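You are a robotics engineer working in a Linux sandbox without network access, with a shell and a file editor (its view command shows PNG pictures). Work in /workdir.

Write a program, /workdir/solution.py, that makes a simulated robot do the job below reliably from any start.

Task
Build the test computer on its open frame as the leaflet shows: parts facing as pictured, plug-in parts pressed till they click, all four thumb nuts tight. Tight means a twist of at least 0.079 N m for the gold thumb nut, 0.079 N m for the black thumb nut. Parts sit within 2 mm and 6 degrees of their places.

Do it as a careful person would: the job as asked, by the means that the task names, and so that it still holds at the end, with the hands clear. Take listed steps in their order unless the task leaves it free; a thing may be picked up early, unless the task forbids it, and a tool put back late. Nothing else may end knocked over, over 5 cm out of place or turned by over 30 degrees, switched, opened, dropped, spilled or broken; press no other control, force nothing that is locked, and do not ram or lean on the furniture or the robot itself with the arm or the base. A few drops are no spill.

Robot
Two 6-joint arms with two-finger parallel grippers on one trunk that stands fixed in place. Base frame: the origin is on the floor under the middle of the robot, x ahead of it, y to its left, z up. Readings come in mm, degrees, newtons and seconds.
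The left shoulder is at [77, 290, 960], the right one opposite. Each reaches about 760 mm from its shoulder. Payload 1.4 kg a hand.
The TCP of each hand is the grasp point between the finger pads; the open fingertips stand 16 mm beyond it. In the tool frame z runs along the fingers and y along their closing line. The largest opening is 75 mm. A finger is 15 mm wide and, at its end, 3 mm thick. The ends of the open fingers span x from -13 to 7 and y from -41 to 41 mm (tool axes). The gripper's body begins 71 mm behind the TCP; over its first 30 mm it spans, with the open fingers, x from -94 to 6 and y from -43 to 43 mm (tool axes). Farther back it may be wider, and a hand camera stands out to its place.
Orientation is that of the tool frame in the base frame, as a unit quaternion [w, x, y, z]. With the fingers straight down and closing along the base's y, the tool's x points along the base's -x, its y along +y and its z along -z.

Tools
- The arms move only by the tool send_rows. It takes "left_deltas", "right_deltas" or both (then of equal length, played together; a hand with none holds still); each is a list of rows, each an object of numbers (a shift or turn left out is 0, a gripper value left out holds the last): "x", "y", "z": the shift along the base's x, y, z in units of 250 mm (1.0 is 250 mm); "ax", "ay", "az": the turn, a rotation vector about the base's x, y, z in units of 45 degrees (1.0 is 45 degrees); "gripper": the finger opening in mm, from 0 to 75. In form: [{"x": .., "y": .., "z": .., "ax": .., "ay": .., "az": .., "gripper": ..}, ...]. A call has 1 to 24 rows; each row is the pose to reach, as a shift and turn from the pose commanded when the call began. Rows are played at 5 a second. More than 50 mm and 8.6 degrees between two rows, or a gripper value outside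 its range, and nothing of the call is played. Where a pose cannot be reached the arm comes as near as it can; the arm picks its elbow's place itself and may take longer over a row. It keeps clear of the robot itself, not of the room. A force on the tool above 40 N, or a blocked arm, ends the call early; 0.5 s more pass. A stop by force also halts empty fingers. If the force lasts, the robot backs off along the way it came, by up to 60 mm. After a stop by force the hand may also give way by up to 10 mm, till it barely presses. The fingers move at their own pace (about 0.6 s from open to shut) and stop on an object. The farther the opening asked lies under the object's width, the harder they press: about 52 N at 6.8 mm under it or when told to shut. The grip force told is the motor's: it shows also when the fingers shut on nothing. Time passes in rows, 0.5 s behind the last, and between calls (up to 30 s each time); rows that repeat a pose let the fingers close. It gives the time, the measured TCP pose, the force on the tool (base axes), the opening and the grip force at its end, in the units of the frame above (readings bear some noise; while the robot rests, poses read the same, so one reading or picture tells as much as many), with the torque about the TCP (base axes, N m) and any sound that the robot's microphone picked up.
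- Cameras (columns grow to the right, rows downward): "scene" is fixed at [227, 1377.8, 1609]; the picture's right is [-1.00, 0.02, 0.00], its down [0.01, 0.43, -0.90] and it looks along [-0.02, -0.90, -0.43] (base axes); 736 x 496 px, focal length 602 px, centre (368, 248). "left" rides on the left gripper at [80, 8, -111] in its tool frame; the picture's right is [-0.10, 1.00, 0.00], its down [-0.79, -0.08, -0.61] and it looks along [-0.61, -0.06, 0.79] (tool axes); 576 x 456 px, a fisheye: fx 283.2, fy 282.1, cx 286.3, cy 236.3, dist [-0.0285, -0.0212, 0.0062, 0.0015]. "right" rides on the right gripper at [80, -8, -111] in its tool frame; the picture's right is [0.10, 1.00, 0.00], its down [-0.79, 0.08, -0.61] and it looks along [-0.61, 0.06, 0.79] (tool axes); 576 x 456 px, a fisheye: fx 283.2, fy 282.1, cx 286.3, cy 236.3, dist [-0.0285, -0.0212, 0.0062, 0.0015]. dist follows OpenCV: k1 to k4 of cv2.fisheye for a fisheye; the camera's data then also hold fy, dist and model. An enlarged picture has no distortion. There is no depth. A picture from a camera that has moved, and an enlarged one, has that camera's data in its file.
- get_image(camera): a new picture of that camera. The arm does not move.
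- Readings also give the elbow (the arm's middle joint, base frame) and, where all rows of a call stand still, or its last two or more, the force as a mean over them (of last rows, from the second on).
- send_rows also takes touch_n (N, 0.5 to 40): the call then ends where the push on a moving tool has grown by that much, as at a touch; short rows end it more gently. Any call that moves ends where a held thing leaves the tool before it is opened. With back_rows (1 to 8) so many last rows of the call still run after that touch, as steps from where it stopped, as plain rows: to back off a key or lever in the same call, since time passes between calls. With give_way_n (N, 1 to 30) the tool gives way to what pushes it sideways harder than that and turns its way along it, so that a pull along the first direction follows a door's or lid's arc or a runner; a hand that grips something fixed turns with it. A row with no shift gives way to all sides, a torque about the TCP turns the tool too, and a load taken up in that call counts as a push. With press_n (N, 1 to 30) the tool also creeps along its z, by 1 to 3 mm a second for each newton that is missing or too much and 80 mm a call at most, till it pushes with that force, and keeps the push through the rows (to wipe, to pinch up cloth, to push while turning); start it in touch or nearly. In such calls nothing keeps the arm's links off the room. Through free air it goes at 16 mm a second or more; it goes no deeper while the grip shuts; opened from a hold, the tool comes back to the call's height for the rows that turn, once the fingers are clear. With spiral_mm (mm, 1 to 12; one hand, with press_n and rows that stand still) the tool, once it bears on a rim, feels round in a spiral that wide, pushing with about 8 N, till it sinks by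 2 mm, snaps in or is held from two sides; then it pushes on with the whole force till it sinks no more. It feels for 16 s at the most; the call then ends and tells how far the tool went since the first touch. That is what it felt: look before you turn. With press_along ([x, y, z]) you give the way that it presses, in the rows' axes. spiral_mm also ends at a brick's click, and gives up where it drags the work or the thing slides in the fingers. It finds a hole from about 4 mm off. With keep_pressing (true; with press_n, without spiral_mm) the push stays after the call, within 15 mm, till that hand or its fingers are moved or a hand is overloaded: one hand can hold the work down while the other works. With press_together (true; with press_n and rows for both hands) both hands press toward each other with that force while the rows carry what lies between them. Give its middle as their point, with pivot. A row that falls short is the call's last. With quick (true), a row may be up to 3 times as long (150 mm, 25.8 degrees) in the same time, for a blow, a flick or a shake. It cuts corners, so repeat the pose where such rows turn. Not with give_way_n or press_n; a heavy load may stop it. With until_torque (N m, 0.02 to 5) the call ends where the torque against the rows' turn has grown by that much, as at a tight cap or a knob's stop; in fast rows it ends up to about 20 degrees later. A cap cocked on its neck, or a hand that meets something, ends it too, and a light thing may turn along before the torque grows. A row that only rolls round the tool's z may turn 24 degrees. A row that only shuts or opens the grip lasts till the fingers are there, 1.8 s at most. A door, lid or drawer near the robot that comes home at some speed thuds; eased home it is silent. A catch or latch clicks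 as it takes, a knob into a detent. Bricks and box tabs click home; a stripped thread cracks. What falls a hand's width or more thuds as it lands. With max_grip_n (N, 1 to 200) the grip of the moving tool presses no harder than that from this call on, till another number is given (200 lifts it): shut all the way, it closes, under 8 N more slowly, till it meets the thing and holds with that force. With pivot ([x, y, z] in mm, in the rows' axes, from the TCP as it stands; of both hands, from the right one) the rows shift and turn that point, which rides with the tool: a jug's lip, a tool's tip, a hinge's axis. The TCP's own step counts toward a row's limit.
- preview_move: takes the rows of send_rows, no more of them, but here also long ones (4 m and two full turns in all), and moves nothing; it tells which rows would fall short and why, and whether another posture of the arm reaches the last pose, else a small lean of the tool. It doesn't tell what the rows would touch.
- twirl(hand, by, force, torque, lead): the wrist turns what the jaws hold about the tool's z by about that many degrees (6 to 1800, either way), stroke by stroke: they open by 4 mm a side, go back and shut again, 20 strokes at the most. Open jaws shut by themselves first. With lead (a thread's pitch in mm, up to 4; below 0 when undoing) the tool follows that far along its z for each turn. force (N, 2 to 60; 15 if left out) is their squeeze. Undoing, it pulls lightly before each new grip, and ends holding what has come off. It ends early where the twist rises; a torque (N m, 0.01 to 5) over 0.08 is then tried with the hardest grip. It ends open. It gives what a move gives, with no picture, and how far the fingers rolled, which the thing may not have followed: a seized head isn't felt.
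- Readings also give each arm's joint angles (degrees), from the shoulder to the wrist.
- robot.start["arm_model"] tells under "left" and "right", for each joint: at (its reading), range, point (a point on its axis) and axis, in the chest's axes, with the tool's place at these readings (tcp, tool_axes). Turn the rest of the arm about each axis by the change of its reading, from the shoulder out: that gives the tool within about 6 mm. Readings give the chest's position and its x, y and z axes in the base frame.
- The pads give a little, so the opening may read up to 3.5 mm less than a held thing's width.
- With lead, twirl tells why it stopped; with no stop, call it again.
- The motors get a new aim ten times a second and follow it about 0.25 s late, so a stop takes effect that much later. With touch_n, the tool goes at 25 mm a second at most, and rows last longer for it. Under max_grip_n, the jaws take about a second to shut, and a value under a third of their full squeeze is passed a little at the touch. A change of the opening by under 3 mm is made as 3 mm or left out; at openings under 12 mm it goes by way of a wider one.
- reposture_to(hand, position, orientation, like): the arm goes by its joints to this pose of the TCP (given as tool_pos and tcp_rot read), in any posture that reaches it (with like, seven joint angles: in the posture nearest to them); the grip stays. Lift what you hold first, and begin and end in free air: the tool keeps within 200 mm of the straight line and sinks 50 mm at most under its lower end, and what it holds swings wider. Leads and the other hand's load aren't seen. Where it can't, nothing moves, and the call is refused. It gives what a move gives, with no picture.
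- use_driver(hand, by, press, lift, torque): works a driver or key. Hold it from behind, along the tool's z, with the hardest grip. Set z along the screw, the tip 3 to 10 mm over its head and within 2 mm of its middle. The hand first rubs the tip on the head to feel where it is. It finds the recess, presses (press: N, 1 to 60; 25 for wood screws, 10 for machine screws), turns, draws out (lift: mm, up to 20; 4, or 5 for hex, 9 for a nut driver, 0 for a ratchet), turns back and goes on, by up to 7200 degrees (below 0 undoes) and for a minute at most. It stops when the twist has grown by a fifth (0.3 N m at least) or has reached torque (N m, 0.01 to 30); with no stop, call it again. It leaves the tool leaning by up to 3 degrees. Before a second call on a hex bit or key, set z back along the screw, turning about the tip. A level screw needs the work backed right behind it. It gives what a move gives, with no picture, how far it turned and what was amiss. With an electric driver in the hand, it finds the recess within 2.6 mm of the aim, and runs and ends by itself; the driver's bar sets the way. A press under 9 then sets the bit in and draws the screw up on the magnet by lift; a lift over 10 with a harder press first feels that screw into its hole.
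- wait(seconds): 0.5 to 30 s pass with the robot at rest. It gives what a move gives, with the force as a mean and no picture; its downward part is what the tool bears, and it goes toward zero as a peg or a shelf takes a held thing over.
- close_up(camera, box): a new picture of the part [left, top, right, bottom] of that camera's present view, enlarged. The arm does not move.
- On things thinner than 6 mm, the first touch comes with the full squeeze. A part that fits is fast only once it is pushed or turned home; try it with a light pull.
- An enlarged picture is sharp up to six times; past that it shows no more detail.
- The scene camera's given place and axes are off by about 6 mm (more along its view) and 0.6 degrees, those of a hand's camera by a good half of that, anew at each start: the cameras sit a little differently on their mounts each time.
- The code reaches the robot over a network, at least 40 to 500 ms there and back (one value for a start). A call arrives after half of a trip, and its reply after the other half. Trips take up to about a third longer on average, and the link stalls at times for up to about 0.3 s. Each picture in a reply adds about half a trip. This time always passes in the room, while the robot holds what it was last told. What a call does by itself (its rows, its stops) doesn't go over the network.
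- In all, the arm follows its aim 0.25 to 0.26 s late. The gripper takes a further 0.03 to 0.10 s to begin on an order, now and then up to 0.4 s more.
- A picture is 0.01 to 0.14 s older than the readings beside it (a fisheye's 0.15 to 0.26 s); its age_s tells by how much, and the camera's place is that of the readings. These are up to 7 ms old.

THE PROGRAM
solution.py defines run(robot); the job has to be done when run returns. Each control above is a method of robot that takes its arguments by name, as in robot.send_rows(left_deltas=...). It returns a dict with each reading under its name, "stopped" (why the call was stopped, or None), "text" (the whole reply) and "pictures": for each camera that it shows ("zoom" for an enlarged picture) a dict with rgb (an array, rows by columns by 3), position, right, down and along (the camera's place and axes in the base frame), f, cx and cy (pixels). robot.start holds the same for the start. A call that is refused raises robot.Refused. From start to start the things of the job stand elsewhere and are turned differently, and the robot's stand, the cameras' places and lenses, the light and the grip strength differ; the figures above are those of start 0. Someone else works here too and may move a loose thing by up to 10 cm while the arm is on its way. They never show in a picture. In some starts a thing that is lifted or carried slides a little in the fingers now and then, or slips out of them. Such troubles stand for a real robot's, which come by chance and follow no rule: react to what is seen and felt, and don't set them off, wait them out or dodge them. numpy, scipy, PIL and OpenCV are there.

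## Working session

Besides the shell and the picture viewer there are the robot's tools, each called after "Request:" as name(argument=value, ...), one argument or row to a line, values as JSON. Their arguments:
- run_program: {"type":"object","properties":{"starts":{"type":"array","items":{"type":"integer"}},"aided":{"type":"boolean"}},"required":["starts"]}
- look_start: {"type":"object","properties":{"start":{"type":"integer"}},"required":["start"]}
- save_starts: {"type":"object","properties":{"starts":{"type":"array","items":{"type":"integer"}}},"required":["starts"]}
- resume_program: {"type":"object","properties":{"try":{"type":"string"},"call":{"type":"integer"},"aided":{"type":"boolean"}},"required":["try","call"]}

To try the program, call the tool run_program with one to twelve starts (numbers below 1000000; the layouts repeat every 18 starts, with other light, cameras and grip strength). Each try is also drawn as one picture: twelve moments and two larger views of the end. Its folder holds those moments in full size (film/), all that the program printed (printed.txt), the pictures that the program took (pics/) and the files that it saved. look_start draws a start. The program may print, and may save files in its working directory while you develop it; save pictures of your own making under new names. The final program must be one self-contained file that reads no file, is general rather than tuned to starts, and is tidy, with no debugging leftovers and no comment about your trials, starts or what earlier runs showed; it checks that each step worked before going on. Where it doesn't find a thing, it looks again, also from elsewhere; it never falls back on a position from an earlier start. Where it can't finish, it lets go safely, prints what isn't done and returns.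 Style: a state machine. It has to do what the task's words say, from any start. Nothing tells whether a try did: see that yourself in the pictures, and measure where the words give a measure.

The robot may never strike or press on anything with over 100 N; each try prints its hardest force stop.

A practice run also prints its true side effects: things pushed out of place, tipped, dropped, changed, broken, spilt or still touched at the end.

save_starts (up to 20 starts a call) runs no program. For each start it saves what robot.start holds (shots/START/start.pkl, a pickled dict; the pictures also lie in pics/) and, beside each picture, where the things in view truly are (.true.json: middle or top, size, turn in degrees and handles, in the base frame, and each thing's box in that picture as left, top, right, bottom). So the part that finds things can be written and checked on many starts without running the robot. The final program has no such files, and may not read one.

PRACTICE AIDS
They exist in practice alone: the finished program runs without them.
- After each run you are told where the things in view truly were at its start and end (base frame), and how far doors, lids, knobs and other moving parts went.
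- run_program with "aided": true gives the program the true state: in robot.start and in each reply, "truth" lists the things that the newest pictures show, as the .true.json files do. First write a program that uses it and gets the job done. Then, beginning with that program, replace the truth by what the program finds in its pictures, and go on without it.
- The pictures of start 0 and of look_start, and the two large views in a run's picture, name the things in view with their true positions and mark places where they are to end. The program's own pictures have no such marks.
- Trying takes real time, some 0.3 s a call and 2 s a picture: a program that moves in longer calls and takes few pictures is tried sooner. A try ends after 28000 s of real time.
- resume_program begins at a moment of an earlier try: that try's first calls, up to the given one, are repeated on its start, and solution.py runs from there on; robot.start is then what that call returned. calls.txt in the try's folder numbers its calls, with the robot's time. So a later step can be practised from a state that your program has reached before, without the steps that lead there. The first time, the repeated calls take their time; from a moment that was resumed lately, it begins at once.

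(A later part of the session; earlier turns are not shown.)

Request:
run_program(
  starts=[40,41,42,43,44,81,46,47,50,87,56,39],
)

```text
start 40: the program ran to its end; ended at 1967 s after 868 calls; force stops 1, the hardest at 44 N; side effects: none; picture: runs/065_start40/film.png
truly, at the start (base frame, mm): open test frame middle [456.0, 22.0, 756.0], turned -89.0 degrees; bare mainboard middle [515.0, 295.0, 776.0], turned -90.0 degrees; desktop processor middle [365.0, 355.0, 758.0], turned -90.0 degrees; contact frame middle [371.0, 266.0, 759.0], turned -92.0 degrees; gold thumb nut middle [621.0, 83.0, 747.0], turned 76.0 degrees; black thumb nut middle [309.0, 239.0, 747.0], turned 68.0 degrees; purple memory module middle [349.0, -210.0, 760.0], turned -90.0 degrees; gold thumb nut middle [316.0, 162.0, 747.0], turned -166.0 degrees; black thumb nut middle [300.0, -47.0, 747.0], turned -15.0 degrees; purple memory module middle [390.0, -210.0, 760.0], turned -90.0 degrees; chipset heat sink middle [324.0, -89.0, 749.0], turned 57.0 degrees; start button module middle [623.0, 2.0, 748.0], turned 107.0 degrees; plug-in power module middle [370.0, -327.0, 763.0], turned -90.0 degrees; tower cooler middle [547.0, -393.0, 769.0], turned 98.0 degrees; cooler fan middle [335.0, -436.0, 752.0], turned 166.0 degrees; slim graphics card middle [515.0, -330.0, 783.0], turned -90.0 degrees
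truly, at the end (base frame, mm): open test frame middle [456.0, 22.0, 756.0], turned -89.0 degrees; bare mainboard middle [456.0, 41.0, 777.0], turned -89.0 degrees; desktop processor middle [472.0, 30.0, 768.0], turned -89.0 degrees; contact frame middle [473.0, 30.0, 772.0], turned -89.0 degrees; gold thumb nut middle [379.0, -38.0, 770.0], turned 109.0 degrees; black thumb nut middle [473.0, -13.0, 783.0], turned -41.0 degrees; purple memory module middle [393.0, 40.0, 781.0], turned -89.0 degrees; gold thumb nut middle [377.0, 118.0, 770.0], turned 167.0 degrees; black thumb nut middle [472.0, 71.0, 783.0], turned 63.0 degrees; purple memory module middle [412.0, 41.0, 781.0], turned -89.0 degrees; chipset heat sink middle [443.0, 94.0, 774.0], turned 91.0 degrees; start button module middle [396.0, -78.0, 762.0], turned 91.0 degrees; plug-in power module middle [454.0, -35.0, 784.0], turned -89.0 degrees; tower cooler middle [457.0, 29.0, 824.0], turned -89.0 degrees; cooler fan middle [439.0, 29.0, 840.0], turned -89.0 degrees; slim graphics card middle [471.0, 125.0, 804.0], turned -89.0 degrees
 -0.   0.1  0. ] @[442.3  21.  739.8]
254 meas card          ok  q0.60 s0.61 c0.58 n433 su0.4 tw[-0.1  0.   0.   0.1 -0.1 -0. ] @[458.1 117.1 778.5]
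255 meas frame         ok  q0.52 s0.50 c0.55 n110 su1.0 tw[ 0.2  0.   0.2 -0.1  0.   0. ] @[442.7  20.8 740.5]
256 meas card          ok  q0.54 s0.49 c0.59 n715 su0.4 tw[ 0.  -0.1 -0.3 -0.1  0.   0.1] @[458.3 116.9 778.2]
hover [0.18 0.16] 14.51 14.53 [ 0.06  0.16  0.23 -0.3   0.21 -0.15]
lower [-0.58  0.25] [4.57 4.69] [-0.1 -0.5 -1.8] 
lower [ 0.54 -0.28] [1.01 1.06] [0.  0.5 0.7] 
bear 6.0 [-2.32  0.35] [-1.43 -0.53] [-0.7 -0.6  3.4] 
bear 12.0 [-4.83 -0.64] [-4.98 -3.21] [0.4 0.9 8.8] 
bear 14.25 [-6.05  0.52] [-6.88 -4.74] [ 0.3  1.3 11.6] 
== checkpoint 844 check card t=1917 real=3263
257 meas frame         ok  q0.50 s0.49 c0.51 n226 su1.0 tw[-0.5  0.1  0.5 -0.   0.   0.1] @[442.1  20.9 740.8]
258 meas card          ok  q0.45 s0.49 c0.42 n598 su2.3 tw[-0.2  4.3 -2.5 -7.  -1.1 -0.3] @[458.4 116.5 765.3]
259 meas frame         ok  q0.54 s0.53 c0.56 n117 su0.8 tw[ 0.2  0.2  0.1  0.  -0.   0. ] @[442.8  21.1 740.5]
260 meas card          ok  q0.50 s0.52 c0.48 n632 su1.4 tw[-0.  -0.1  0.5 -0.1 -0.   0. ] @[458.1 116.5 766. ]
inspect [ 0.11 -0.56] 1.26 3.07
== checkpoint 847 press card t=1918 real=3270
261 meas frame         ok  q0.61 s0.58 c0.63 n146 su1.6 tw[ 0.2  1.2  0.5  0.1 -0.   0.1] @[442.8  22.2 740.8]
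262 meas card          ok  q0.50 s0.48 c0.51 n591 su2.1 tw[ 0.1 -0.4 -0.6 -0.2  0.1  0.2] @[458.2 116.1 765.3]
press 14.0 -2.39 [-0.33 -2.4   0.65] [-0.27  0.23  0.31] [ 0.3  0.9 13.1] 
press 21.0 -2.36 [ 0.74 -2.35 -0.98] [-0.68 -0.01  0.38] [ 0.7  2.4 19.6] 
press 27.0 -2.13 [-0.84 -2.13 -3.31] [-0.68  0.47  0.4 ] [-1.1  3.1 25.3] 
press 31.0 -2.18 [-2.59 -2.18 -8.32] [-0.43  1.03  0.34] [-0.6  3.6 29.2] 
press 31.18 -1.76 [-2.9  -1.76 -8.84] [-0.51  0.79  0.34] [ 0.8  3.5 30.1] 
   #862 send_rows ['heard: snap'] stopped in row 2 (left hand): the force on the tool passed its limit at 44 N (the readings are from after the stop); the commanded pose is now the measured one []
== checkpoint 865 check card t=1959 real=3330
263 meas frame         ok  q0.60 s0.60 c0.60 n140 su1.9 tw[-0.7 -1.   0.7 -0.2  0.  -0.2] @[441.9  19.8 741.1]
264 meas card          ok  q0.52 s0.50 c0.55 n616 su1.6 tw[-0.1 -0.9 -0.4  0.3 -0.4  0.3] @[458.1 116.4 763.3]
inspect [ 0.22 -0.69] -0.49 0.16
== checkpoint 867 accept card t=1960 real=3333
== checkpoint 867 finish card t=1960 real=3334
END calls 868 t 1966.7 real 3337 cpu 242

start 41: the program ran to its end; ended at 2042 s after 908 calls; force stops 0; side effects: none; picture: runs/065_start41/film.png
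truly, at the start (base frame, mm): open test frame middle [621.0, 75.0, 756.0], turned -96.0 degrees; bare mainboard middle [615.0, 345.0, 776.0], turned -90.0 degrees; desktop processor middle [465.0, 405.0, 758.0], turned -90.0 degrees; contact frame middle [465.0, 310.0, 759.0], turned -90.0 degrees; gold thumb nut middle [390.0, -74.0, 747.0], turned -19.0 degrees; black thumb nut middle [449.0, 171.0, 747.0], turned -129.0 degrees; purple memory module middle [449.0, -160.0, 760.0], turned -90.0 degrees; gold thumb nut middle [527.0, 230.0, 747.0], turned 111.0 degrees; black thumb nut middle [429.0, 69.0, 747.0], turned 93.0 degrees; purple memory module middle [490.0, -160.0, 760.0], turned -90.0 degrees; chipset heat sink middle [432.0, 13.0, 749.0], turned 159.0 degrees; start button module middle [522.0, -359.0, 748.0], turned -139.0 degrees; plug-in power module middle [470.0, -277.0, 763.0], turned -90.0 degrees; tower cooler middle [728.0, -193.0, 770.0], turned 167.0 degrees; cooler fan middle [552.0, -130.0, 784.0], turned -90.0 degrees; slim graphics card middle [615.0, -280.0, 783.0], turned -90.0 degrees
truly, at the end (base frame, mm): open test frame middle [482.0, 109.0, 756.0], turned -89.0 degrees; bare mainboard middle [482.0, 129.0, 777.0], turned -89.0 degrees; desktop processor middle [498.0, 117.0, 768.0], turned -89.0 degrees; contact frame middle [498.0, 117.0, 772.0], turned -89.0 degrees; gold thumb nut middle [405.0, 49.0, 770.0], turned -82.0 degrees; black thumb nut middle [498.0, 159.0, 783.0], turned 11.0 degrees; purple memory module middle [438.0, 128.0, 781.0], turned -89.0 degrees; gold thumb nut middle [402.0, 205.0, 770.0], turned 89.0 degrees; black thumb nut middle [500.0, 75.0, 783.0], turned 95.0 degrees; purple memory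 module middle [419.0, 127.0, 781.0], turned -89.0 degrees; chipset heat sink middle [468.0, 181.0, 774.0], turned -179.0 degrees; start button module middle [422.0, 9.0, 762.0], turned 1.0 degrees; plug-in power module middle [480.0, 53.0, 784.0], turned -89.0 degrees; tower cooler middle [483.0, 117.0, 824.0], turned -89.0 degrees; cooler fan middle [465.0, 116.0, 840.0], turned -89.0 degrees; slim graphics card middle [497.0, 213.0, 804.0], turned -89.0 degrees
487.5 206.  790.7]
255 meas frame         ok  q0.56 s0.48 c0.66 n225 su1.2 tw[-0.3  0.4 -0.3  0.   0.   0.1] @[473.1 108.7 739.9]
256 meas card          ok  q0.49 s0.77 c0.32 n229 su1.0 tw[-0.1  0.1 -0.1  0.  -0.2  0. ] @[488.  205.9 777.8]
257 meas frame         ok  q0.56 s0.58 c0.54 n111 su0.8 tw[ 0.   0.1  0.1 -0.1  0.  -0. ] @[473.4 108.3 740.3]
258 meas card          ok  q0.49 s0.46 c0.53 n675 su0.7 tw[ 0.7 -0.2 -0.2 -0.1  0.1  0.1] @[488.8 205.7 777.7]
hover [0.82 1.67] 14.05 14.33 [ 0.09  0.11  0.49 -0.45  0.57  0.17]
hover [-0.07  0.46] 12.06 12.35 [ 0.05  0.01  0.13 -0.11  0.27  0.38]
lower [-0.42 -0.42] [5.25 5.28] [-0.4 -1.8 -1.6] 
lower [ 0.75 -0.72] [2.56 2.59] [-1.3 -0.8 -0.7] 
bear 6.0 [-1.57  0.69] [-0.97 -0.17] [ 0.4 -0.1  3.4] 
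bear 11.13 [-4.2   2.24] [-5.52 -3.47] [0.7 1.7 8.7] 
== checkpoint 885 check card t=1995 real=3251
259 meas frame         ok  q0.50 s0.45 c0.57 n205 su1.6 tw[-0.5  1.  -0.5  0.   0.   0.2] @[472.9 109.3 739.7]
260 meas card*         ok  q0.60 s0.65 c0.55 n228 su3.9 tw[  1.8  11.1 -10.3  -6.9   3.7   5.8] @[488.2 211.  757.2]
261 meas frame         ok  q0.40 s0.45 c0.35 n98 su1.9 tw[ 0.6  0.3  0.  -0.  -0.   0.1] @[474.1 108.5 740.2]
262 meas card*         ok  q0.52 s0.54 c0.51 n632 su4.2 tw[-2.8 -8.1  8.6  0.6 -6.3 -5.3] @[488.3 203.2 765.7]
inspect [ 0.41 -1.36] 0.57 3.87
== checkpoint 888 press card t=1997 real=3260
263 meas frame         ok  q0.61 s0.66 c0.57 n152 su1.7 tw[ 0.1  1.3  0.4  0.1 -0.1  0.1] @[473.7 109.8 740.6]
264 meas card          ok  q0.52 s0.58 c0.46 n584 su1.4 tw[-0.3  0.1 -0.3 -0.5 -0.1  0.3] @[488.1 203.2 765.5]
press 14.0 -2.32 [-3.23 -2.38 -0.68] [-0.65  0.98  0.37] [-1.2  1.5 11.5] 
press 21.0 -2.98 [-3.43 -3.04 -1.97] [-0.73  1.05  0.29] [ 0.2  3.3 19.6] 
press 27.0 -3.4 [-4.63 -3.48 -3.93] [-0.73  1.37  0.37] [ 0.   3.2 24.2] 
press 30.67 -3.13 [-6.2  -3.23 -8.47] [-0.59  2.03  0.3 ] [ 0.3  3.2 27.3] 
   #902 send_rows ['heard: snap'] stopped in row 3 (left hand): the arm was blocked (hand on something outside); the commanded pose is now the measured one []
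== checkpoint 905 check card t=2035 real=3316
265 meas frame         ok  q0.59 s0.63 c0.55 n136 su1.8 tw[-0.6 -1.   0.7 -0.2  0.  -0.2] @[473.  107.2 740.9]
266 meas card          ok  q0.52 s0.57 c0.48 n597 su1.7 tw[ 0.1 -1.  -0.4  0.3 -0.2  0.2] @[488.2 203.8 763.1]
inspect [ 0.24 -0.64] -0.32 0.04
== checkpoint 907 accept card t=2036 real=3320
== checkpoint 907 finish card t=2036 real=3320
END calls 908 t 2042.0 real 3324 cpu 241

start 42: the program ran to its end; ended at 2183 s after 915 calls; force stops 0; side effects: none; picture: runs/065_start42/film.png
truly, at the start (base frame, mm): open test frame middle [495.0, 35.0, 756.0], turned -90.0 degrees; bare mainboard middle [515.0, 295.0, 776.0], turned -90.0 degrees; desktop processor middle [360.0, 358.0, 758.0], turned -92.0 degrees; contact frame middle [365.0, 260.0, 759.0], turned -90.0 degrees; black thumb nut middle [310.0, -27.0, 747.0], turned -75.0 degrees; purple memory module middle [349.0, -210.0, 760.0], turned -90.0 degrees; gold thumb nut middle [635.0, 197.0, 747.0], turned -111.0 degrees; black thumb nut middle [347.0, 7.0, 747.0], turned -97.0 degrees; purple memory module middle [390.0, -210.0, 760.0], turned -90.0 degrees; chipset heat sink middle [297.0, -230.0, 749.0], turned 53.0 degrees; start button module middle [308.0, -82.0, 748.0], turned 54.0 degrees; plug-in power module middle [370.0, -327.0, 763.0], turned -90.0 degrees; tower cooler middle [612.0, -171.0, 773.0], turned -138.0 degrees; cooler fan middle [534.0, -427.0, 752.0], turned -5.0 degrees; slim graphics card middle [515.0, -330.0, 783.0], turned -90.0 degrees; test drive middle [495.0, -273.0, 794.0], turned -90.0 degrees
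truly, at the end (base frame, mm): open test frame middle [460.0, 54.0, 756.0], turned -91.0 degrees; bare mainboard middle [461.0, 74.0, 777.0], turned -91.0 degrees; desktop processor middle [476.0, 61.0, 768.0], turned -91.0 degrees; contact frame middle [476.0, 61.0, 772.0], turned -91.0 degrees; gold thumb nut middle [381.0, -3.0, 770.0], turned -63.0 degrees; black thumb nut middle [476.0, 20.0, 783.0], turned -12.0 degrees; purple memory module middle [398.0, 75.0, 781.0], turned -91.0 degrees; gold thumb nut middle [384.0, 153.0, 770.0], turned -146.0 degrees; black thumb nut middle [477.0, 104.0, 783.0], turned 58.0 degrees; purple memory module middle [417.0, 74.0, 781.0], turned -91.0 degrees; chipset heat sink middle [448.0, 127.0, 774.0], turned 90.0 degrees; start button module middle [397.0, -44.0, 762.0], turned 89.0 degrees; plug-in power module middle [456.0, -2.0, 784.0], turned -91.0 degrees; tower cooler middle [640.0, -190.0, 771.0], turned -137.0 degrees; cooler fan middle [534.0, -427.0, 752.0], turned -5.0 degrees; slim graphics card middle [478.0, 157.0, 804.0], turned -91.0 degrees
tw[-0.3  0.1 -0.2 -0.1 -0.4 -0. ] @[467.4 147.8 778.6]
275 meas frame         ok  q0.55 s0.52 c0.57 n112 su0.7 tw[ 0.1 -0.1  0.1 -0.1  0.  -0. ] @[451.7  51.5 740.4]
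276 meas card          ok  q0.51 s0.44 c0.59 n629 su0.6 tw[ 0.1 -0.2 -0.3 -0.   0.4  0.1] @[467.5 147.6 778.3]
hover [-2.01  0.6 ] 14.56 14.8 [-0.12  0.5  -0.24 -0.3   0.19 -0.11]
hover [-3.09 -0.35] 10.54 10.99 [-0.16  0.39 -0.85  0.17  0.2  -0.21]
hover [-1.19  2.11] 14.54 14.64 [-0.13  0.05  0.51 -0.48  0.15  0.22]
hover [-2.49 -0.47] 10.69 11.37 [-0.09 -0.08  0.23 -0.63  0.26  0.03]
lower [-0.31  2.11] [9.22 9.47] [-0.6  0.3 -1.7] 
bear 4.0 [-1.97 -1.13] [1.74 2.46] [ 1.3  1.6 -0.3] 
stir [-1.49 -1.08] [1.1  1.96] [0.6 0.2 1.5] 
lower [ 0.82 -0.84] [1.69 2.44] [-0.7 -1.2 -0.9] 
bear 6.0 [-0.84 -1.57] [0.25 0.44] [ 0.3 -0.9  4.7] 
bear 12.0 [-2.   -3.39] [-1.94 -1.43] [-1.1 -1.   8.4] 
bear 13.49 [-2.81 -3.68] [-2.42 -1.91] [-0.6  0.5 11.5] 
== checkpoint 895 check card t=2138 real=3360
277 meas frame         ok  q0.57 s0.56 c0.58 n265 su1.5 tw[-0.3 -1.   0.6 -0.1  0.1 -0. ] @[451.3  50.5 740.8]
278 meas card          ok  q0.52 s0.57 c0.47 n484 su2.4 tw[-1.1  3.8 -2.1 -6.2 -2.3 -0. ] @[469.7 146.9 765.5]
279 meas frame         ok  q0.51 s0.50 c0.52 n146 su1.7 tw[ 0.3  0.3  0.2 -0.1 -0.   0.1] @[452.   51.9 740.4]
280 meas card          ok  q0.55 s0.57 c0.53 n625 su0.8 tw[ 0.  -0.1  0.2 -0.   0.1  0. ] @[469.4 147.  765.8]
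inspect [ 0.1  -0.41] 0.33 3.89
== checkpoint 898 press card t=2140 real=3366
281 meas frame         ok  q0.63 s0.70 c0.57 n239 su1.8 tw[ 0.4  1.3  0.5  0.1 -0.1 -0. ] @[452.2  53.1 740.7]
282 meas card          ok  q0.52 s0.51 c0.52 n574 su1.9 tw[ 0.2 -0.2 -0.5 -0.1  0.1  0.2] @[469.7 146.8 765.3]
press 14.0 -1.94 [-1.05 -1.92 -0.26] [-0.57  0.39  0.41] [ 0.5  1.3 12.8] 
press 21.0 -1.43 [-1.47 -1.4  -1.44] [-0.65  0.64  0.41] [-0.3  2.8 19.8] 
press 27.0 -1.83 [-2.75 -1.78 -3.41] [-0.73  0.88  0.41] [ 0.4  4.1 26.1] 
   #910 send_rows ['heard: snap'] None []
press 31.0 -1.74 [-3.94 -1.65 -7.96] [-0.65  1.27  0.26] [ 0.9  4.4 28.8] heard: snap
== checkpoint 912 check card t=2175 real=3419
283 meas frame         ok  q0.62 s0.68 c0.57 n237 su1.3 tw[-0.7 -0.5  0.3 -0.1  0.  -0.2] @[451.   51.3 740.6]
284 meas card          ok  q0.54 s0.55 c0.53 n607 su1.3 tw[-0.2 -0.7 -0.1  0.3 -0.4  0.4] @[469.5 147.  763.5]
inspect [ 0.15 -0.68] -0.16 0.37
== checkpoint 914 accept card t=2177 real=3422
== checkpoint 914 finish card t=2177 real=3422
END calls 915 t 2182.7 real 3426 cpu 236

start 43: the program ran to its end; ended at 2666 s after 1045 calls; force stops 2, the hardest at 44 N; side effects: none; picture: runs/065_start43/film.png
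truly, at the start (base frame, mm): open test frame middle [629.0, 186.0, 756.0], turned -81.0 degrees; bare mainboard middle [615.0, 445.0, 776.0], turned -90.0 degrees; desktop processor middle [465.0, 501.0, 758.0], turned -90.0 degrees; contact frame middle [475.0, 408.0, 759.0], turned -89.0 degrees; gold thumb nut middle [472.0, 283.0, 747.0], turned 124.0 degrees; black thumb nut middle [484.0, 238.0, 747.0], turned 176.0 degrees; purple memory module middle [449.0, -60.0, 760.0], turned -90.0 degrees; gold thumb nut middle [392.0, 433.0, 747.0], turned -131.0 degrees; black thumb nut middle [440.0, 205.0, 747.0], turned -49.0 degrees; purple memory module middle [490.0, -60.0, 760.0], turned -90.0 degrees; chipset heat sink middle [412.0, 83.0, 749.0], turned 3.0 degrees; start button module middle [414.0, -208.0, 748.0], turned 95.0 degrees; plug-in power module middle [470.0, -177.0, 763.0], turned -90.0 degrees; tower cooler middle [579.0, -35.0, 774.0], turned -103.0 degrees; cooler fan middle [524.0, -262.0, 755.0], turned -127.0 degrees; slim graphics card middle [615.0, -180.0, 783.0], turned -90.0 degrees
truly, at the end (base frame, mm): open test frame middle [476.0, 201.0, 756.0], turned -90.0 degrees; bare mainboard middle [476.0, 221.0, 777.0], turned -90.0 degrees; desktop processor middle [492.0, 209.0, 768.0], turned -90.0 degrees; contact frame middle [491.0, 210.0, 772.0], turned -90.0 degrees; gold thumb nut middle [398.0, 142.0, 770.0], turned 151.0 degrees; black thumb nut middle [492.0, 167.0, 783.0], turned 131.0 degrees; purple memory module middle [413.0, 221.0, 781.0], turned -90.0 degrees; gold thumb nut middle [397.0, 298.0, 770.0], turned 99.0 degrees; black thumb nut middle [492.0, 251.0, 783.0], turned -78.0 degrees; purple memory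 module middle [432.0, 221.0, 781.0], turned -90.0 degrees; chipset heat sink middle [463.0, 274.0, 774.0], turned -179.0 degrees; start button module middle [414.0, 101.0, 762.0], turned 91.0 degrees; plug-in power module middle [472.0, 145.0, 784.0], turned -90.0 degrees; tower cooler middle [607.0, -13.0, 774.0], turned -90.0 degrees; cooler fan middle [524.0, -262.0, 755.0], turned -127.0 degrees; slim graphics card middle [491.0, 305.0, 804.0], turned -90.0 degrees
as card          ok  q0.55 s0.65 c0.47 n464 su1.0 tw[ 0.5 -0.3 -0.1 -0.4 -0.4 -0.2] @[491.2 305.4 789.5]
303 meas frame         ok  q0.61 s0.62 c0.61 n293 su0.7 tw[ 0.  -0.  -0.  -0.   0.  -0.1] @[472.9 208.7 740.3]
304 meas card          ok  q0.55 s0.65 c0.46 n468 su0.4 tw[ 0.  -0.1 -0.  -0.2 -0.1  0. ] @[490.4 304.3 774.7]
hover [ 1.74 -0.55] 11.0 11.33 [-0.08 -0.27  0.28  0.19 -0.09 -0.3 ]
hover [ 2.49 -0.44] 13.21 14.05 [-0.06  0.22  0.03  0.32 -0.02  0.23]
hover [0.27 0.33] 11.56 11.58 [-0.03 -0.1   0.06  0.04 -0.15 -0.08]
lower [ 1.   -0.53] [7.88 8.23] [-1.2  0.2  0.2] 
bear 4.0 [ 0.88 -0.33] [7.48 7.83] [-0.7  0.   0.3] 
stir [0.59 0.21] [2.04 2.41] [ 0.1 -0.4  0.7] 
lower [1.   0.38] [2.09 2.3 ] [2.1 0.5 1.5] 
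bear 6.0 [0.85 0.16] [2.12 2.13] [-1.8  0.4  2.6] 
bear 12.0 [1.16 0.86] [1.02 1.03] [-1.   0.1  9.6] 
bear 18.0 [0.85 1.02] [0.23 0.24] [ 0.6 -0.9 16.2] 
bear 23.0 [0.43 1.2 ] [-0.78 -0.61] [ 1.2 -0.1 21.2] 
bear 27.0 [0.41 0.94] [-1.17 -1.  ] [-0.5  0.1 24.4] 
== checkpoint 1025 check card t=2622 real=4041
305 meas frame         ok  q0.58 s0.57 c0.59 n330 su0.4 tw[ 0.2  0.1 -0.   0.   0.   0.1] @[473.1 208.9 740.3]
306 meas card          ok  q0.57 s0.66 c0.49 n338 su2.0 tw[-1.2  3.8 -1.1 -6.  -1.9 -0.3] @[488.6 304.6 766.2]
inspect [-0.03 -0.34] 1.28 4.26
== checkpoint 1027 press card t=2624 real=4044
307 meas frame         ok  q0.60 s0.70 c0.51 n243 su0.9 tw[ 0.4  0.4  0.   0.  -0.1 -0.1] @[473.5 209.1 740.3]
308 meas card          ok  q0.53 s0.54 c0.52 n608 su2.1 tw[ 0.5 -0.3 -1.4 -0.3  0.   0.2] @[489.1 304.2 765. ]
press 14.0 -0.91 [-0.83 -0.92  0.75] [-0.75  0.46 -0.  ] [-0.2  2.  13.3] 
press 21.0 -1.81 [-0.89 -1.81 -0.35] [-0.75  0.77 -0.01] [-0.7  2.8 19.6] 
press 27.0 -1.91 [-0.77 -1.91 -2.76] [-0.83  0.86  0.06] [-0.7  3.9 24.4] 
press 28.99 -1.59 [-2.47 -1.6  -6.86] [-0.9   1.59  0.05] [-1.4  2.1 26.5] 
   #1039 send_rows ['heard: snap'] stopped in row 3 (left hand): the force on the tool passed its limit at 44 N (the readings are from after the stop); the commanded pose is now the measured one []
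== checkpoint 1042 check card t=2658 real=4106
309 meas frame         ok  q0.62 s0.69 c0.56 n233 su1.1 tw[ 0.3 -0.9  0.1 -0.1 -0.1 -0. ] @[473.3 207.8 740.4]
310 meas card          ok  q0.55 s0.58 c0.52 n590 su1.5 tw[ 0.6 -0.6  0.   0.1  0.1 -0.1] @[489.2 304.3 763.5]
inspect [ 0.4  -0.44] 0.14 0.26
== checkpoint 1044 accept card t=2660 real=4109
== checkpoint 1044 finish card t=2660 real=4109
END calls 1045 t 2666.0 real 4114 cpu 319

start 44: the program ran to its end; ended at 3239 s after 1431 calls; force stops 2, the hardest at 42 N; side effects: none; picture: runs/065_start44/film.png
truly, at the start (base frame, mm): open test frame middle [586.0, -5.0, 756.0], turned -90.0 degrees; bare mainboard middle [615.0, 245.0, 776.0], turned -90.0 degrees; desktop processor middle [465.0, 305.0, 758.0], turned -90.0 degrees; contact frame middle [465.0, 210.0, 759.0], turned -90.0 degrees; gold thumb nut middle [420.0, 29.0, 747.0], turned -152.0 degrees; black thumb nut middle [435.0, -71.0, 747.0], turned 46.0 degrees; purple memory module middle [449.0, -260.0, 760.0], turned -90.0 degrees; purple memory module middle [490.0, -260.0, 760.0], turned -90.0 degrees; chipset heat sink middle [396.0, -382.0, 749.0], turned 22.0 degrees; start button module middle [425.0, -13.0, 748.0], turned -114.0 degrees; plug-in power module middle [470.0, -377.0, 763.0], turned -90.0 degrees; tower cooler middle [451.0, -472.0, 767.0], turned -77.0 degrees; cooler fan middle [552.0, -230.0, 784.0], turned -90.0 degrees; slim graphics card middle [615.0, -380.0, 783.0], turned -90.0 degrees; test drive middle [595.0, -323.0, 794.0], turned -90.0 degrees
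truly, at the end (base frame, mm): open test frame middle [481.0, -1.0, 756.0], turned -89.0 degrees; bare mainboard middle [481.0, 19.0, 777.0], turned -89.0 degrees; contact frame middle [498.0, 7.0, 772.0], turned -89.0 degrees; gold thumb nut middle [401.0, 95.0, 770.0], turned 33.0 degrees; black thumb nut middle [419.0, -149.0, 747.0], turned 6.0 degrees; purple memory module middle [437.0, 17.0, 781.0], turned -89.0 degrees; gold thumb nut middle [405.0, -61.0, 770.0], turned -153.0 degrees; black thumb nut middle [735.0, 46.0, 747.0], turned -90.0 degrees; purple memory module middle [418.0, 17.0, 781.0], turned -89.0 degrees; chipset heat sink middle [467.0, 71.0, 774.0], turned 2.0 degrees; start button module middle [422.0, -101.0, 762.0], turned -178.0 degrees; plug-in power module middle [479.0, -57.0, 784.0], turned -88.0 degrees; tower cooler middle [482.0, 7.0, 824.0], turned -89.0 degrees; cooler fan middle [464.0, 7.0, 840.0], turned -89.0 degrees; slim graphics card middle [495.0, 102.0, 804.0], turned -89.0 degrees; test drive middle [519.0, -101.0, 803.0], turned -88.0 degrees
e         ok  q0.51 s0.50 c0.52 n247 su1.0 tw[-0.1  0.3 -0.   0.  -0.   0.1] @[477.7  -1.  740.3]
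402 meas card          ok  q0.58 s0.62 c0.54 n431 su1.0 tw[-0.2  0.1  0.2  0.1 -0.3 -0. ] @[490.9  94.7 774. ]
403 meas frame         ok  q0.57 s0.55 c0.58 n101 su1.6 tw[-0.1  0.5 -0.   0.   0.1 -0.1] @[477.6  -0.8 740.3]
404 meas card          ok  q0.52 s0.48 c0.56 n661 su1.0 tw[ 0.4 -0.5 -0.3 -0.2  0.2  0. ] @[491.4  94.1 773.7]
hover [-0.58 -0.72] 10.22 10.46 [ 0.05 -0.05 -0.2   0.15  0.27  0.27]
lower [-0.2  -0.55] [5.97 6.17] [ 0.1  0.1 -1.1] 
lower [ 0.91 -1.11] [1.42 1.93] [-0.3 -0.2  2. ] 
bear 6.0 [-0.9  -0.74] [-0.47 -0.46] [-1.3 -1.1  4.7] 
bear 12.0 [-3.17 -2.48] [-3.15 -2.41] [-0.9  0.1  9.9] 
bear 14.41 [-4.57 -2.16] [-4.74 -3.84] [-0.4  0.4 12.2] 
== checkpoint 1408 check card t=3190 real=4278
405 meas frame         ok  q0.54 s0.57 c0.50 n249 su1.7 tw[-0.3 -0.8  0.8 -0.1  0.1  0.2] @[477.4  -2.2 741.2]
406 meas card          ok  q0.49 s0.55 c0.44 n613 su2.4 tw[-1.3  3.4 -1.6 -5.7 -2.5 -0.3] @[492.1  94.6 765.7]
407 meas frame         ok  q0.58 s0.59 c0.56 n123 su1.0 tw[ 0.2  0.1  0.  -0.   0.  -0.1] @[478.   -1.2 740.4]
408 meas card          ok  q0.55 s0.56 c0.53 n636 su0.8 tw[ 0.1 -0.2 -0.1 -0.1  0.2  0. ] @[491.9  94.4 765.9]
inspect [-0.04 -0.55] 0.75 4.09
== checkpoint 1411 press card t=3191 real=4285
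409 meas frame         ok  q0.59 s0.62 c0.57 n141 su1.7 tw[-0.1  0.7  1.1  0.   0.   0.1] @[477.7  -0.5 741.4]
410 meas card          ok  q0.49 s0.50 c0.48 n574 su1.9 tw[ 0.  -0.2 -0.6 -0.1  0.1  0.2] @[491.9  94.3 765.3]
press 14.0 -1.17 [ 0.39 -1.16 -1.08] [-0.43  0.2   0.4 ] [-0.2  1.  13.1] 
press 21.0 -1.83 [ 0.01 -1.83 -2.48] [-0.35  0.61  0.25] [-0.9  3.5 19.5] 
press 27.0 -2.08 [-0.79 -2.09 -3.86] [-0.43  0.69  0.25] [ 0.1  3.2 26. ] 
press 29.68 -1.93 [-2.05 -1.97 -5.74] [-0.27  1.17  0.18] [-0.8  4.4 28.7] 
   #1425 send_rows ['heard: snap'] stopped in row 3 (left hand): the force on the tool passed its limit at 42 N (the readings are from after the stop); the commanded pose is now the measured one []
== checkpoint 1428 check card t=3231 real=4337
411 meas frame         ok  q0.62 s0.64 c0.60 n133 su2.3 tw[-1.  -1.5  0.6 -0.1  0.  -0.2] @[476.8  -2.9 741. ]
412 meas card          ok  q0.52 s0.57 c0.48 n586 su1.6 tw[-0.5 -1.1 -0.5  0.8 -0.5  0.5] @[491.8  94.4 763. ]
inspect [-0.04 -0.64] -0.71 0.12
== checkpoint 1430 accept card t=3232 real=4340
== checkpoint 1430 finish card t=3232 real=4340
END calls 1431 t 3238.9 real 4345 cpu 330

start 81: the program ran to its end; ended at 2924 s after 1176 calls; force stops 1, the hardest at 40 N; side effects: none; picture: runs/065_start81/film.png
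truly, at the start (base frame, mm): open test frame middle [605.0, 68.0, 756.0], turned -170.0 degrees; bare mainboard middle [613.0, 293.0, 776.0], turned -90.0 degrees; desktop processor middle [465.0, 355.0, 758.0], turned -90.0 degrees; contact frame middle [477.0, 257.0, 759.0], turned -90.0 degrees; gold thumb nut middle [412.0, 437.0, 747.0], turned -103.0 degrees; black thumb nut middle [565.0, 429.0, 747.0], turned 11.0 degrees; purple memory module middle [449.0, -210.0, 760.0], turned -90.0 degrees; gold thumb nut middle [408.0, -77.0, 747.0], turned -28.0 degrees; black thumb nut middle [402.0, -146.0, 747.0], turned 163.0 degrees; purple memory module middle [490.0, -210.0, 760.0], turned -90.0 degrees; chipset heat sink middle [431.0, -5.0, 749.0], turned -138.0 degrees; start button module middle [423.0, 52.0, 748.0], turned 74.0 degrees; plug-in power module middle [470.0, -327.0, 763.0], turned -90.0 degrees; tower cooler middle [705.0, -130.0, 770.0], turned 50.0 degrees; cooler fan middle [712.0, -278.0, 756.0], turned -9.0 degrees; slim graphics card middle [615.0, -330.0, 783.0], turned -90.0 degrees
truly, at the end (base frame, mm): open test frame middle [496.0, 76.0, 756.0], turned 176.0 degrees; bare mainboard middle [517.0, 74.0, 777.0], turned 176.0 degrees; desktop processor middle [504.0, 59.0, 768.0], turned 176.0 degrees; contact frame middle [503.0, 59.0, 772.0], turned 176.0 degrees; gold thumb nut middle [600.0, 147.0, 770.0], turned -83.0 degrees; black thumb nut middle [546.0, 56.0, 783.0], turned -19.0 degrees; purple memory module middle [521.0, 137.0, 781.0], turned 176.0 degrees; gold thumb nut middle [444.0, 158.0, 770.0], turned -15.0 degrees; black thumb nut middle [462.0, 62.0, 783.0], turned -164.0 degrees; purple memory module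 middle [520.0, 118.0, 781.0], turned 176.0 degrees; chipset heat sink middle [571.0, 83.0, 774.0], turned 86.0 degrees; start button module middle [402.0, 144.0, 762.0], turned 86.0 degrees; plug-in power module middle [442.0, 83.0, 784.0], turned 177.0 degrees; tower cooler middle [505.0, 74.0, 824.0], turned 176.0 degrees; cooler fan middle [506.0, 93.0, 840.0], turned 176.0 degrees; slim graphics card middle [599.0, 52.0, 804.0], turned 176.0 degrees
  0.1] @[582.3  58.2 783.7]
291 meas frame         ok  q0.53 s0.55 c0.51 n144 su1.0 tw[-0.3  0.3  0.1 -0.   0.   0. ] @[488.6  81.  740.6]
292 meas card          ok  q0.65 s0.64 c0.66 n177 su0.6 tw[-0.1  0.   0.1 -0.1  0.1 -0.1] @[582.4  57.9 772.8]
293 meas frame         ok  q0.63 s0.60 c0.67 n148 su0.8 tw[-0.3 -0.1  0.1 -0.   0.   0.1] @[488.6  80.7 740.6]
294 meas card          ok  q0.66 s0.79 c0.55 n165 su0.7 tw[ 0.3  0.1 -0.1  0.1 -0.1  0.1] @[582.8  58.1 772.6]
hover [ 0.16 -1.19] 9.51 9.63 [-0.05 -0.19 -0.08 -0.1  -0.01  0.11]
hover [ 0.79 -2.85] 9.2 9.57 [-0.01 -0.44  0.55 -1.03  0.16  0.38]
hover [ 0.29 -0.97] 10.26 10.55 [-0.05  0.02 -0.3   0.16 -0.19 -0.25]
lower [-1.21 -0.45] [6.89 7.62] [ 0.2 -0.1 -0.2] 
bear 4.0 [ 1.3  -0.87] [0.88 2.01] [-1.3  0.2  0.4] 
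lower [-0.23  0.21] [2.15 2.46] [-2.1 -1.2 -0.4] 
bear 6.0 [1.41 0.28] [0.08 0.61] [-0.6  0.7  4.2] 
bear 12.0 [ 3.31 -1.39] [-4.01 -1.95] [-0.2  1.5  8.2] 
bear 12.38 [ 3.32 -1.64] [-4.57 -2.37] [0.1 0.  9.5] 
== checkpoint 1153 check card t=2870 real=4259
swinging [-0.04  0.57 -0.94  0.35 -0.17  0.11]
295 meas frame         ok  q0.49 s0.49 c0.48 n117 su1.8 tw[ 1.1 -0.6  0.4  0.1 -0.1 -0.1] @[490.   80.3 740.9]
296 meas card          ok  q0.69 s0.70 c0.67 n140 su2.4 tw[ 3.9 -0.4 -0.6 -1.1  5.9 -0.3] @[583.7  57.  766.4]
297 meas frame         ok  q0.60 s0.59 c0.60 n141 su2.7 tw[ 0.   0.5  0.5  0.  -0.   0.1] @[489.   81.2 741. ]
298 meas card          ok  q0.60 s0.75 c0.48 n251 su1.7 tw[ 0.5  0.6 -0.4 -0.1 -0.   0. ] @[584.2  58.1 765.9]
inspect [0.18 0.17] 1.56 4.12
== checkpoint 1157 press card t=2871 real=4267
299 meas frame         ok  q0.60 s0.60 c0.60 n202 su1.4 tw[ 0.6  0.9  0.3  0.1 -0.   0.2] @[489.5  81.8 740.8]
300 meas card          ok  q0.45 s0.48 c0.43 n567 su1.0 tw[ 0.   0.  -0.4 -0.1  0.2  0. ] @[583.7  58.1 765.7]
press 13.47 2.43 [ 2.45  0.43 -4.23] [-0.47 -0.53  0.33] [ 3.2 -1.6 12.6] 
   #1169 send_rows ['heard: snap'] stopped in row 4 (left hand): the arm was blocked (hand on something outside); the commanded pose is now the measured one []
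== checkpoint 1172 check card t=2913 real=4319
301 meas frame         ok  q0.60 s0.57 c0.63 n179 su3.7 tw[-1.5 -2.  -0.  -0.1  0.1 -0.3] @[487.3  78.8 740.5]
302 meas card          ok  q0.46 s0.53 c0.41 n514 su0.8 tw[ 0.2 -0.4  0.3  0.3 -0.  -0.2] @[583.9  58.  763.5]
inspect [0.02 0.4 ] 0.02 0.49
== checkpoint 1174 accept card t=2915 real=4325
== checkpoint 1174 finish card t=2915 real=4325
END calls 1176 t 2923.9 real 4336 cpu 345

start 46: the program ran to its end; ended at 2111 s after 935 calls; force stops 0; side effects: none; picture: runs/065_start46/film.png
truly, at the start (base frame, mm): open test frame middle [507.0, 146.0, 756.0], turned -88.0 degrees; bare mainboard middle [515.0, 395.0, 776.0], turned -90.0 degrees; desktop processor middle [365.0, 455.0, 758.0], turned -90.0 degrees; contact frame middle [365.0, 360.0, 759.0], turned -90.0 degrees; gold thumb nut middle [434.0, 0.0, 747.0], turned -12.0 degrees; black thumb nut middle [321.0, 263.0, 747.0], turned -99.0 degrees; purple memory module middle [349.0, -110.0, 760.0], turned -90.0 degrees; gold thumb nut middle [364.0, 230.0, 747.0], turned -158.0 degrees; black thumb nut middle [362.0, 23.0, 747.0], turned 85.0 degrees; purple memory module middle [390.0, -110.0, 760.0], turned -90.0 degrees; chipset heat sink middle [312.0, 23.0, 749.0], turned -159.0 degrees; start button module middle [341.0, 128.0, 748.0], turned -52.0 degrees; plug-in power module middle [370.0, -227.0, 763.0], turned -90.0 degrees; tower cooler middle [577.0, -315.0, 767.0], turned 15.0 degrees; cooler fan middle [507.0, -39.0, 784.0], turned -54.0 degrees; slim graphics card middle [515.0, -230.0, 783.0], turned -90.0 degrees
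truly, at the end (base frame, mm): open test frame middle [434.0, 153.0, 756.0], turned -87.0 degrees; bare mainboard middle [434.0, 173.0, 777.0], turned -87.0 degrees; contact frame middle [450.0, 163.0, 772.0], turned -87.0 degrees; gold thumb nut middle [359.0, 91.0, 770.0], turned -84.0 degrees; black thumb nut middle [452.0, 120.0, 783.0], turned -126.0 degrees; purple memory module middle [390.0, 171.0, 781.0], turned -87.0 degrees; gold thumb nut middle [351.0, 247.0, 770.0], turned -156.0 degrees; black thumb nut middle [448.0, 204.0, 783.0], turned -44.0 degrees; purple memory module middle [371.0, 170.0, 781.0], turned -87.0 degrees; chipset heat sink middle [418.0, 225.0, 774.0], turned 93.0 degrees; start button module middle [377.0, 51.0, 762.0], turned -177.0 degrees; plug-in power module middle [433.0, 98.0, 785.0], turned -87.0 degrees; tower cooler middle [434.0, 161.0, 824.0], turned -87.0 degrees; cooler fan middle [416.0, 160.0, 840.0], turned -87.0 degrees; slim graphics card middle [445.0, 257.0, 804.0], turned -87.0 degrees; test drive middle [474.0, 54.0, 803.0], turned -87.0 degrees
73.6]
257 meas frame         ok  q0.59 s0.52 c0.68 n181 su1.4 tw[ 0.3  0.3 -0.3 -0.   0.  -0. ] @[429.5 157.2 740. ]
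258 meas card          ok  q0.54 s0.66 c0.45 n176 su0.8 tw[-0.1  0.3 -0.2  0.4 -0.  -0.1] @[437.8 256.1 773.5]
hover [-2.66  2.5 ] 9.72 10.38 [ 0.02  0.06 -0.7   0.21 -0.27  0.17]
hover [-0.95  0.87] 10.26 10.33 [ 0.06  0.13 -0.68  0.5  -0.02  0.27]
hover [0.22 0.25] 12.95 13.38 [ 0.01  0.45 -0.49  0.33 -0.02  0.1 ]
lower [ 0.39 -0.12] [7.23 7.98] [-2.4 -0.1 -0.5] 
bear 4.0 [1.35 0.43] [1.35 2.28] [1.7 0.  0.6] 
lower [ 0.59 -0.12] [1.61 2.24] [-1.7 -0.3 -1.1] 
bear 6.0 [1.98 0.22] [0.54 1.64] [2.3 0.5 5.3] 
bear 12.0 [2.88 0.2 ] [-0.62  0.65] [-0.2  1.   9.8] 
bear 18.0 [3.25 0.3 ] [-1.55  0.05] [ 0.8 -0.7 16.6] 
bear 23.0 [3.47 0.54] [-2.33 -0.73] [ 0.4 -0.3 22.2] 
bear 27.0 [3.66 0.78] [-2.91 -1.31] [-1.3  1.3 24.9] 
== checkpoint 914 check card t=2064 real=3325
259 meas frame         ok  q0.58 s0.56 c0.60 n243 su1.2 tw[-0.5 -0.2  0.5 -0.1 -0.  -0.1] @[428.9 156.8 740.7]
260 meas card          ok  q0.64 s0.71 c0.58 n377 su1.9 tw[-0.8  3.9 -1.2 -6.3 -1.2 -0.3] @[440.4 253.5 766.1]
261 meas frame         ok  q0.60 s0.55 c0.65 n189 su1.5 tw[ 0.1 -0.3 -0.2 -0.1  0.1  0. ] @[429.3 156.6 740.1]
262 meas card          ok  q0.45 s0.49 c0.42 n170 su2.3 tw[ 0.1 -0.5 -0.2  0.2 -0.9  0.1] @[441.1 253.1 765.9]
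inspect [ 0.62 -0.32] 0.84 3.62
== checkpoint 917 press card t=2066 real=3333
263 meas frame         ok  q0.56 s0.57 c0.55 n139 su1.4 tw[ 0.4  0.9 -0.1  0.  -0.1 -0. ] @[429.8 157.9 740.1]
264 meas card          ok  q0.49 s0.50 c0.48 n577 su1.6 tw[ 0.  -0.6 -0.4 -0.2  0.1  0.1] @[441.1 253.  765.4]
press 14.0 -1.73 [-1.86 -1.83  1.85] [-0.63  0.79  0.15] [ 0.1  1.1 13.9] 
press 21.0 -2.49 [-2.19 -2.61  1.05] [-0.71  1.05  0.23] [-1.1  2.6 19.5] 
press 27.0 -2.62 [-3.1  -2.79 -0.05] [-0.79  1.45  0.08] [-1.3  4.2 25.4] 
press 31.0 -2.01 [-5.05 -2.28 -4.64] [-0.8   2.4   0.11] [ 1.   4.2 27. ] 
   #930 send_rows ['heard: snap'] None []
press 32.8 -2.73 [-4.25 -2.95 -6.13] [-0.96  2.24  0.1 ] [-0.7  4.1 31.5] heard: snap
== checkpoint 932 check card t=2103 real=3392
265 meas frame         ok  q0.58 s0.59 c0.57 n150 su1.5 tw[-0.1 -1.   0.4 -0.1 -0.1 -0.2] @[429.3 156.  740.7]
266 meas card          ok  q0.52 s0.56 c0.48 n593 su1.3 tw[ 0.3 -0.8  0.   0.7 -0.1  0.1] @[440.9 253.4 763.3]
inspect [ 0.34 -0.28] -0.1 0.16
== checkpoint 934 accept card t=2105 real=3396
== checkpoint 934 finish card t=2105 real=3396
END calls 935 t 2110.9 real 3400 cpu 245

start 47: the program ran to its end; ended at 2068 s after 942 calls; force stops 6, the hardest at 54 N; side effects: none; picture: runs/065_start47/film.png
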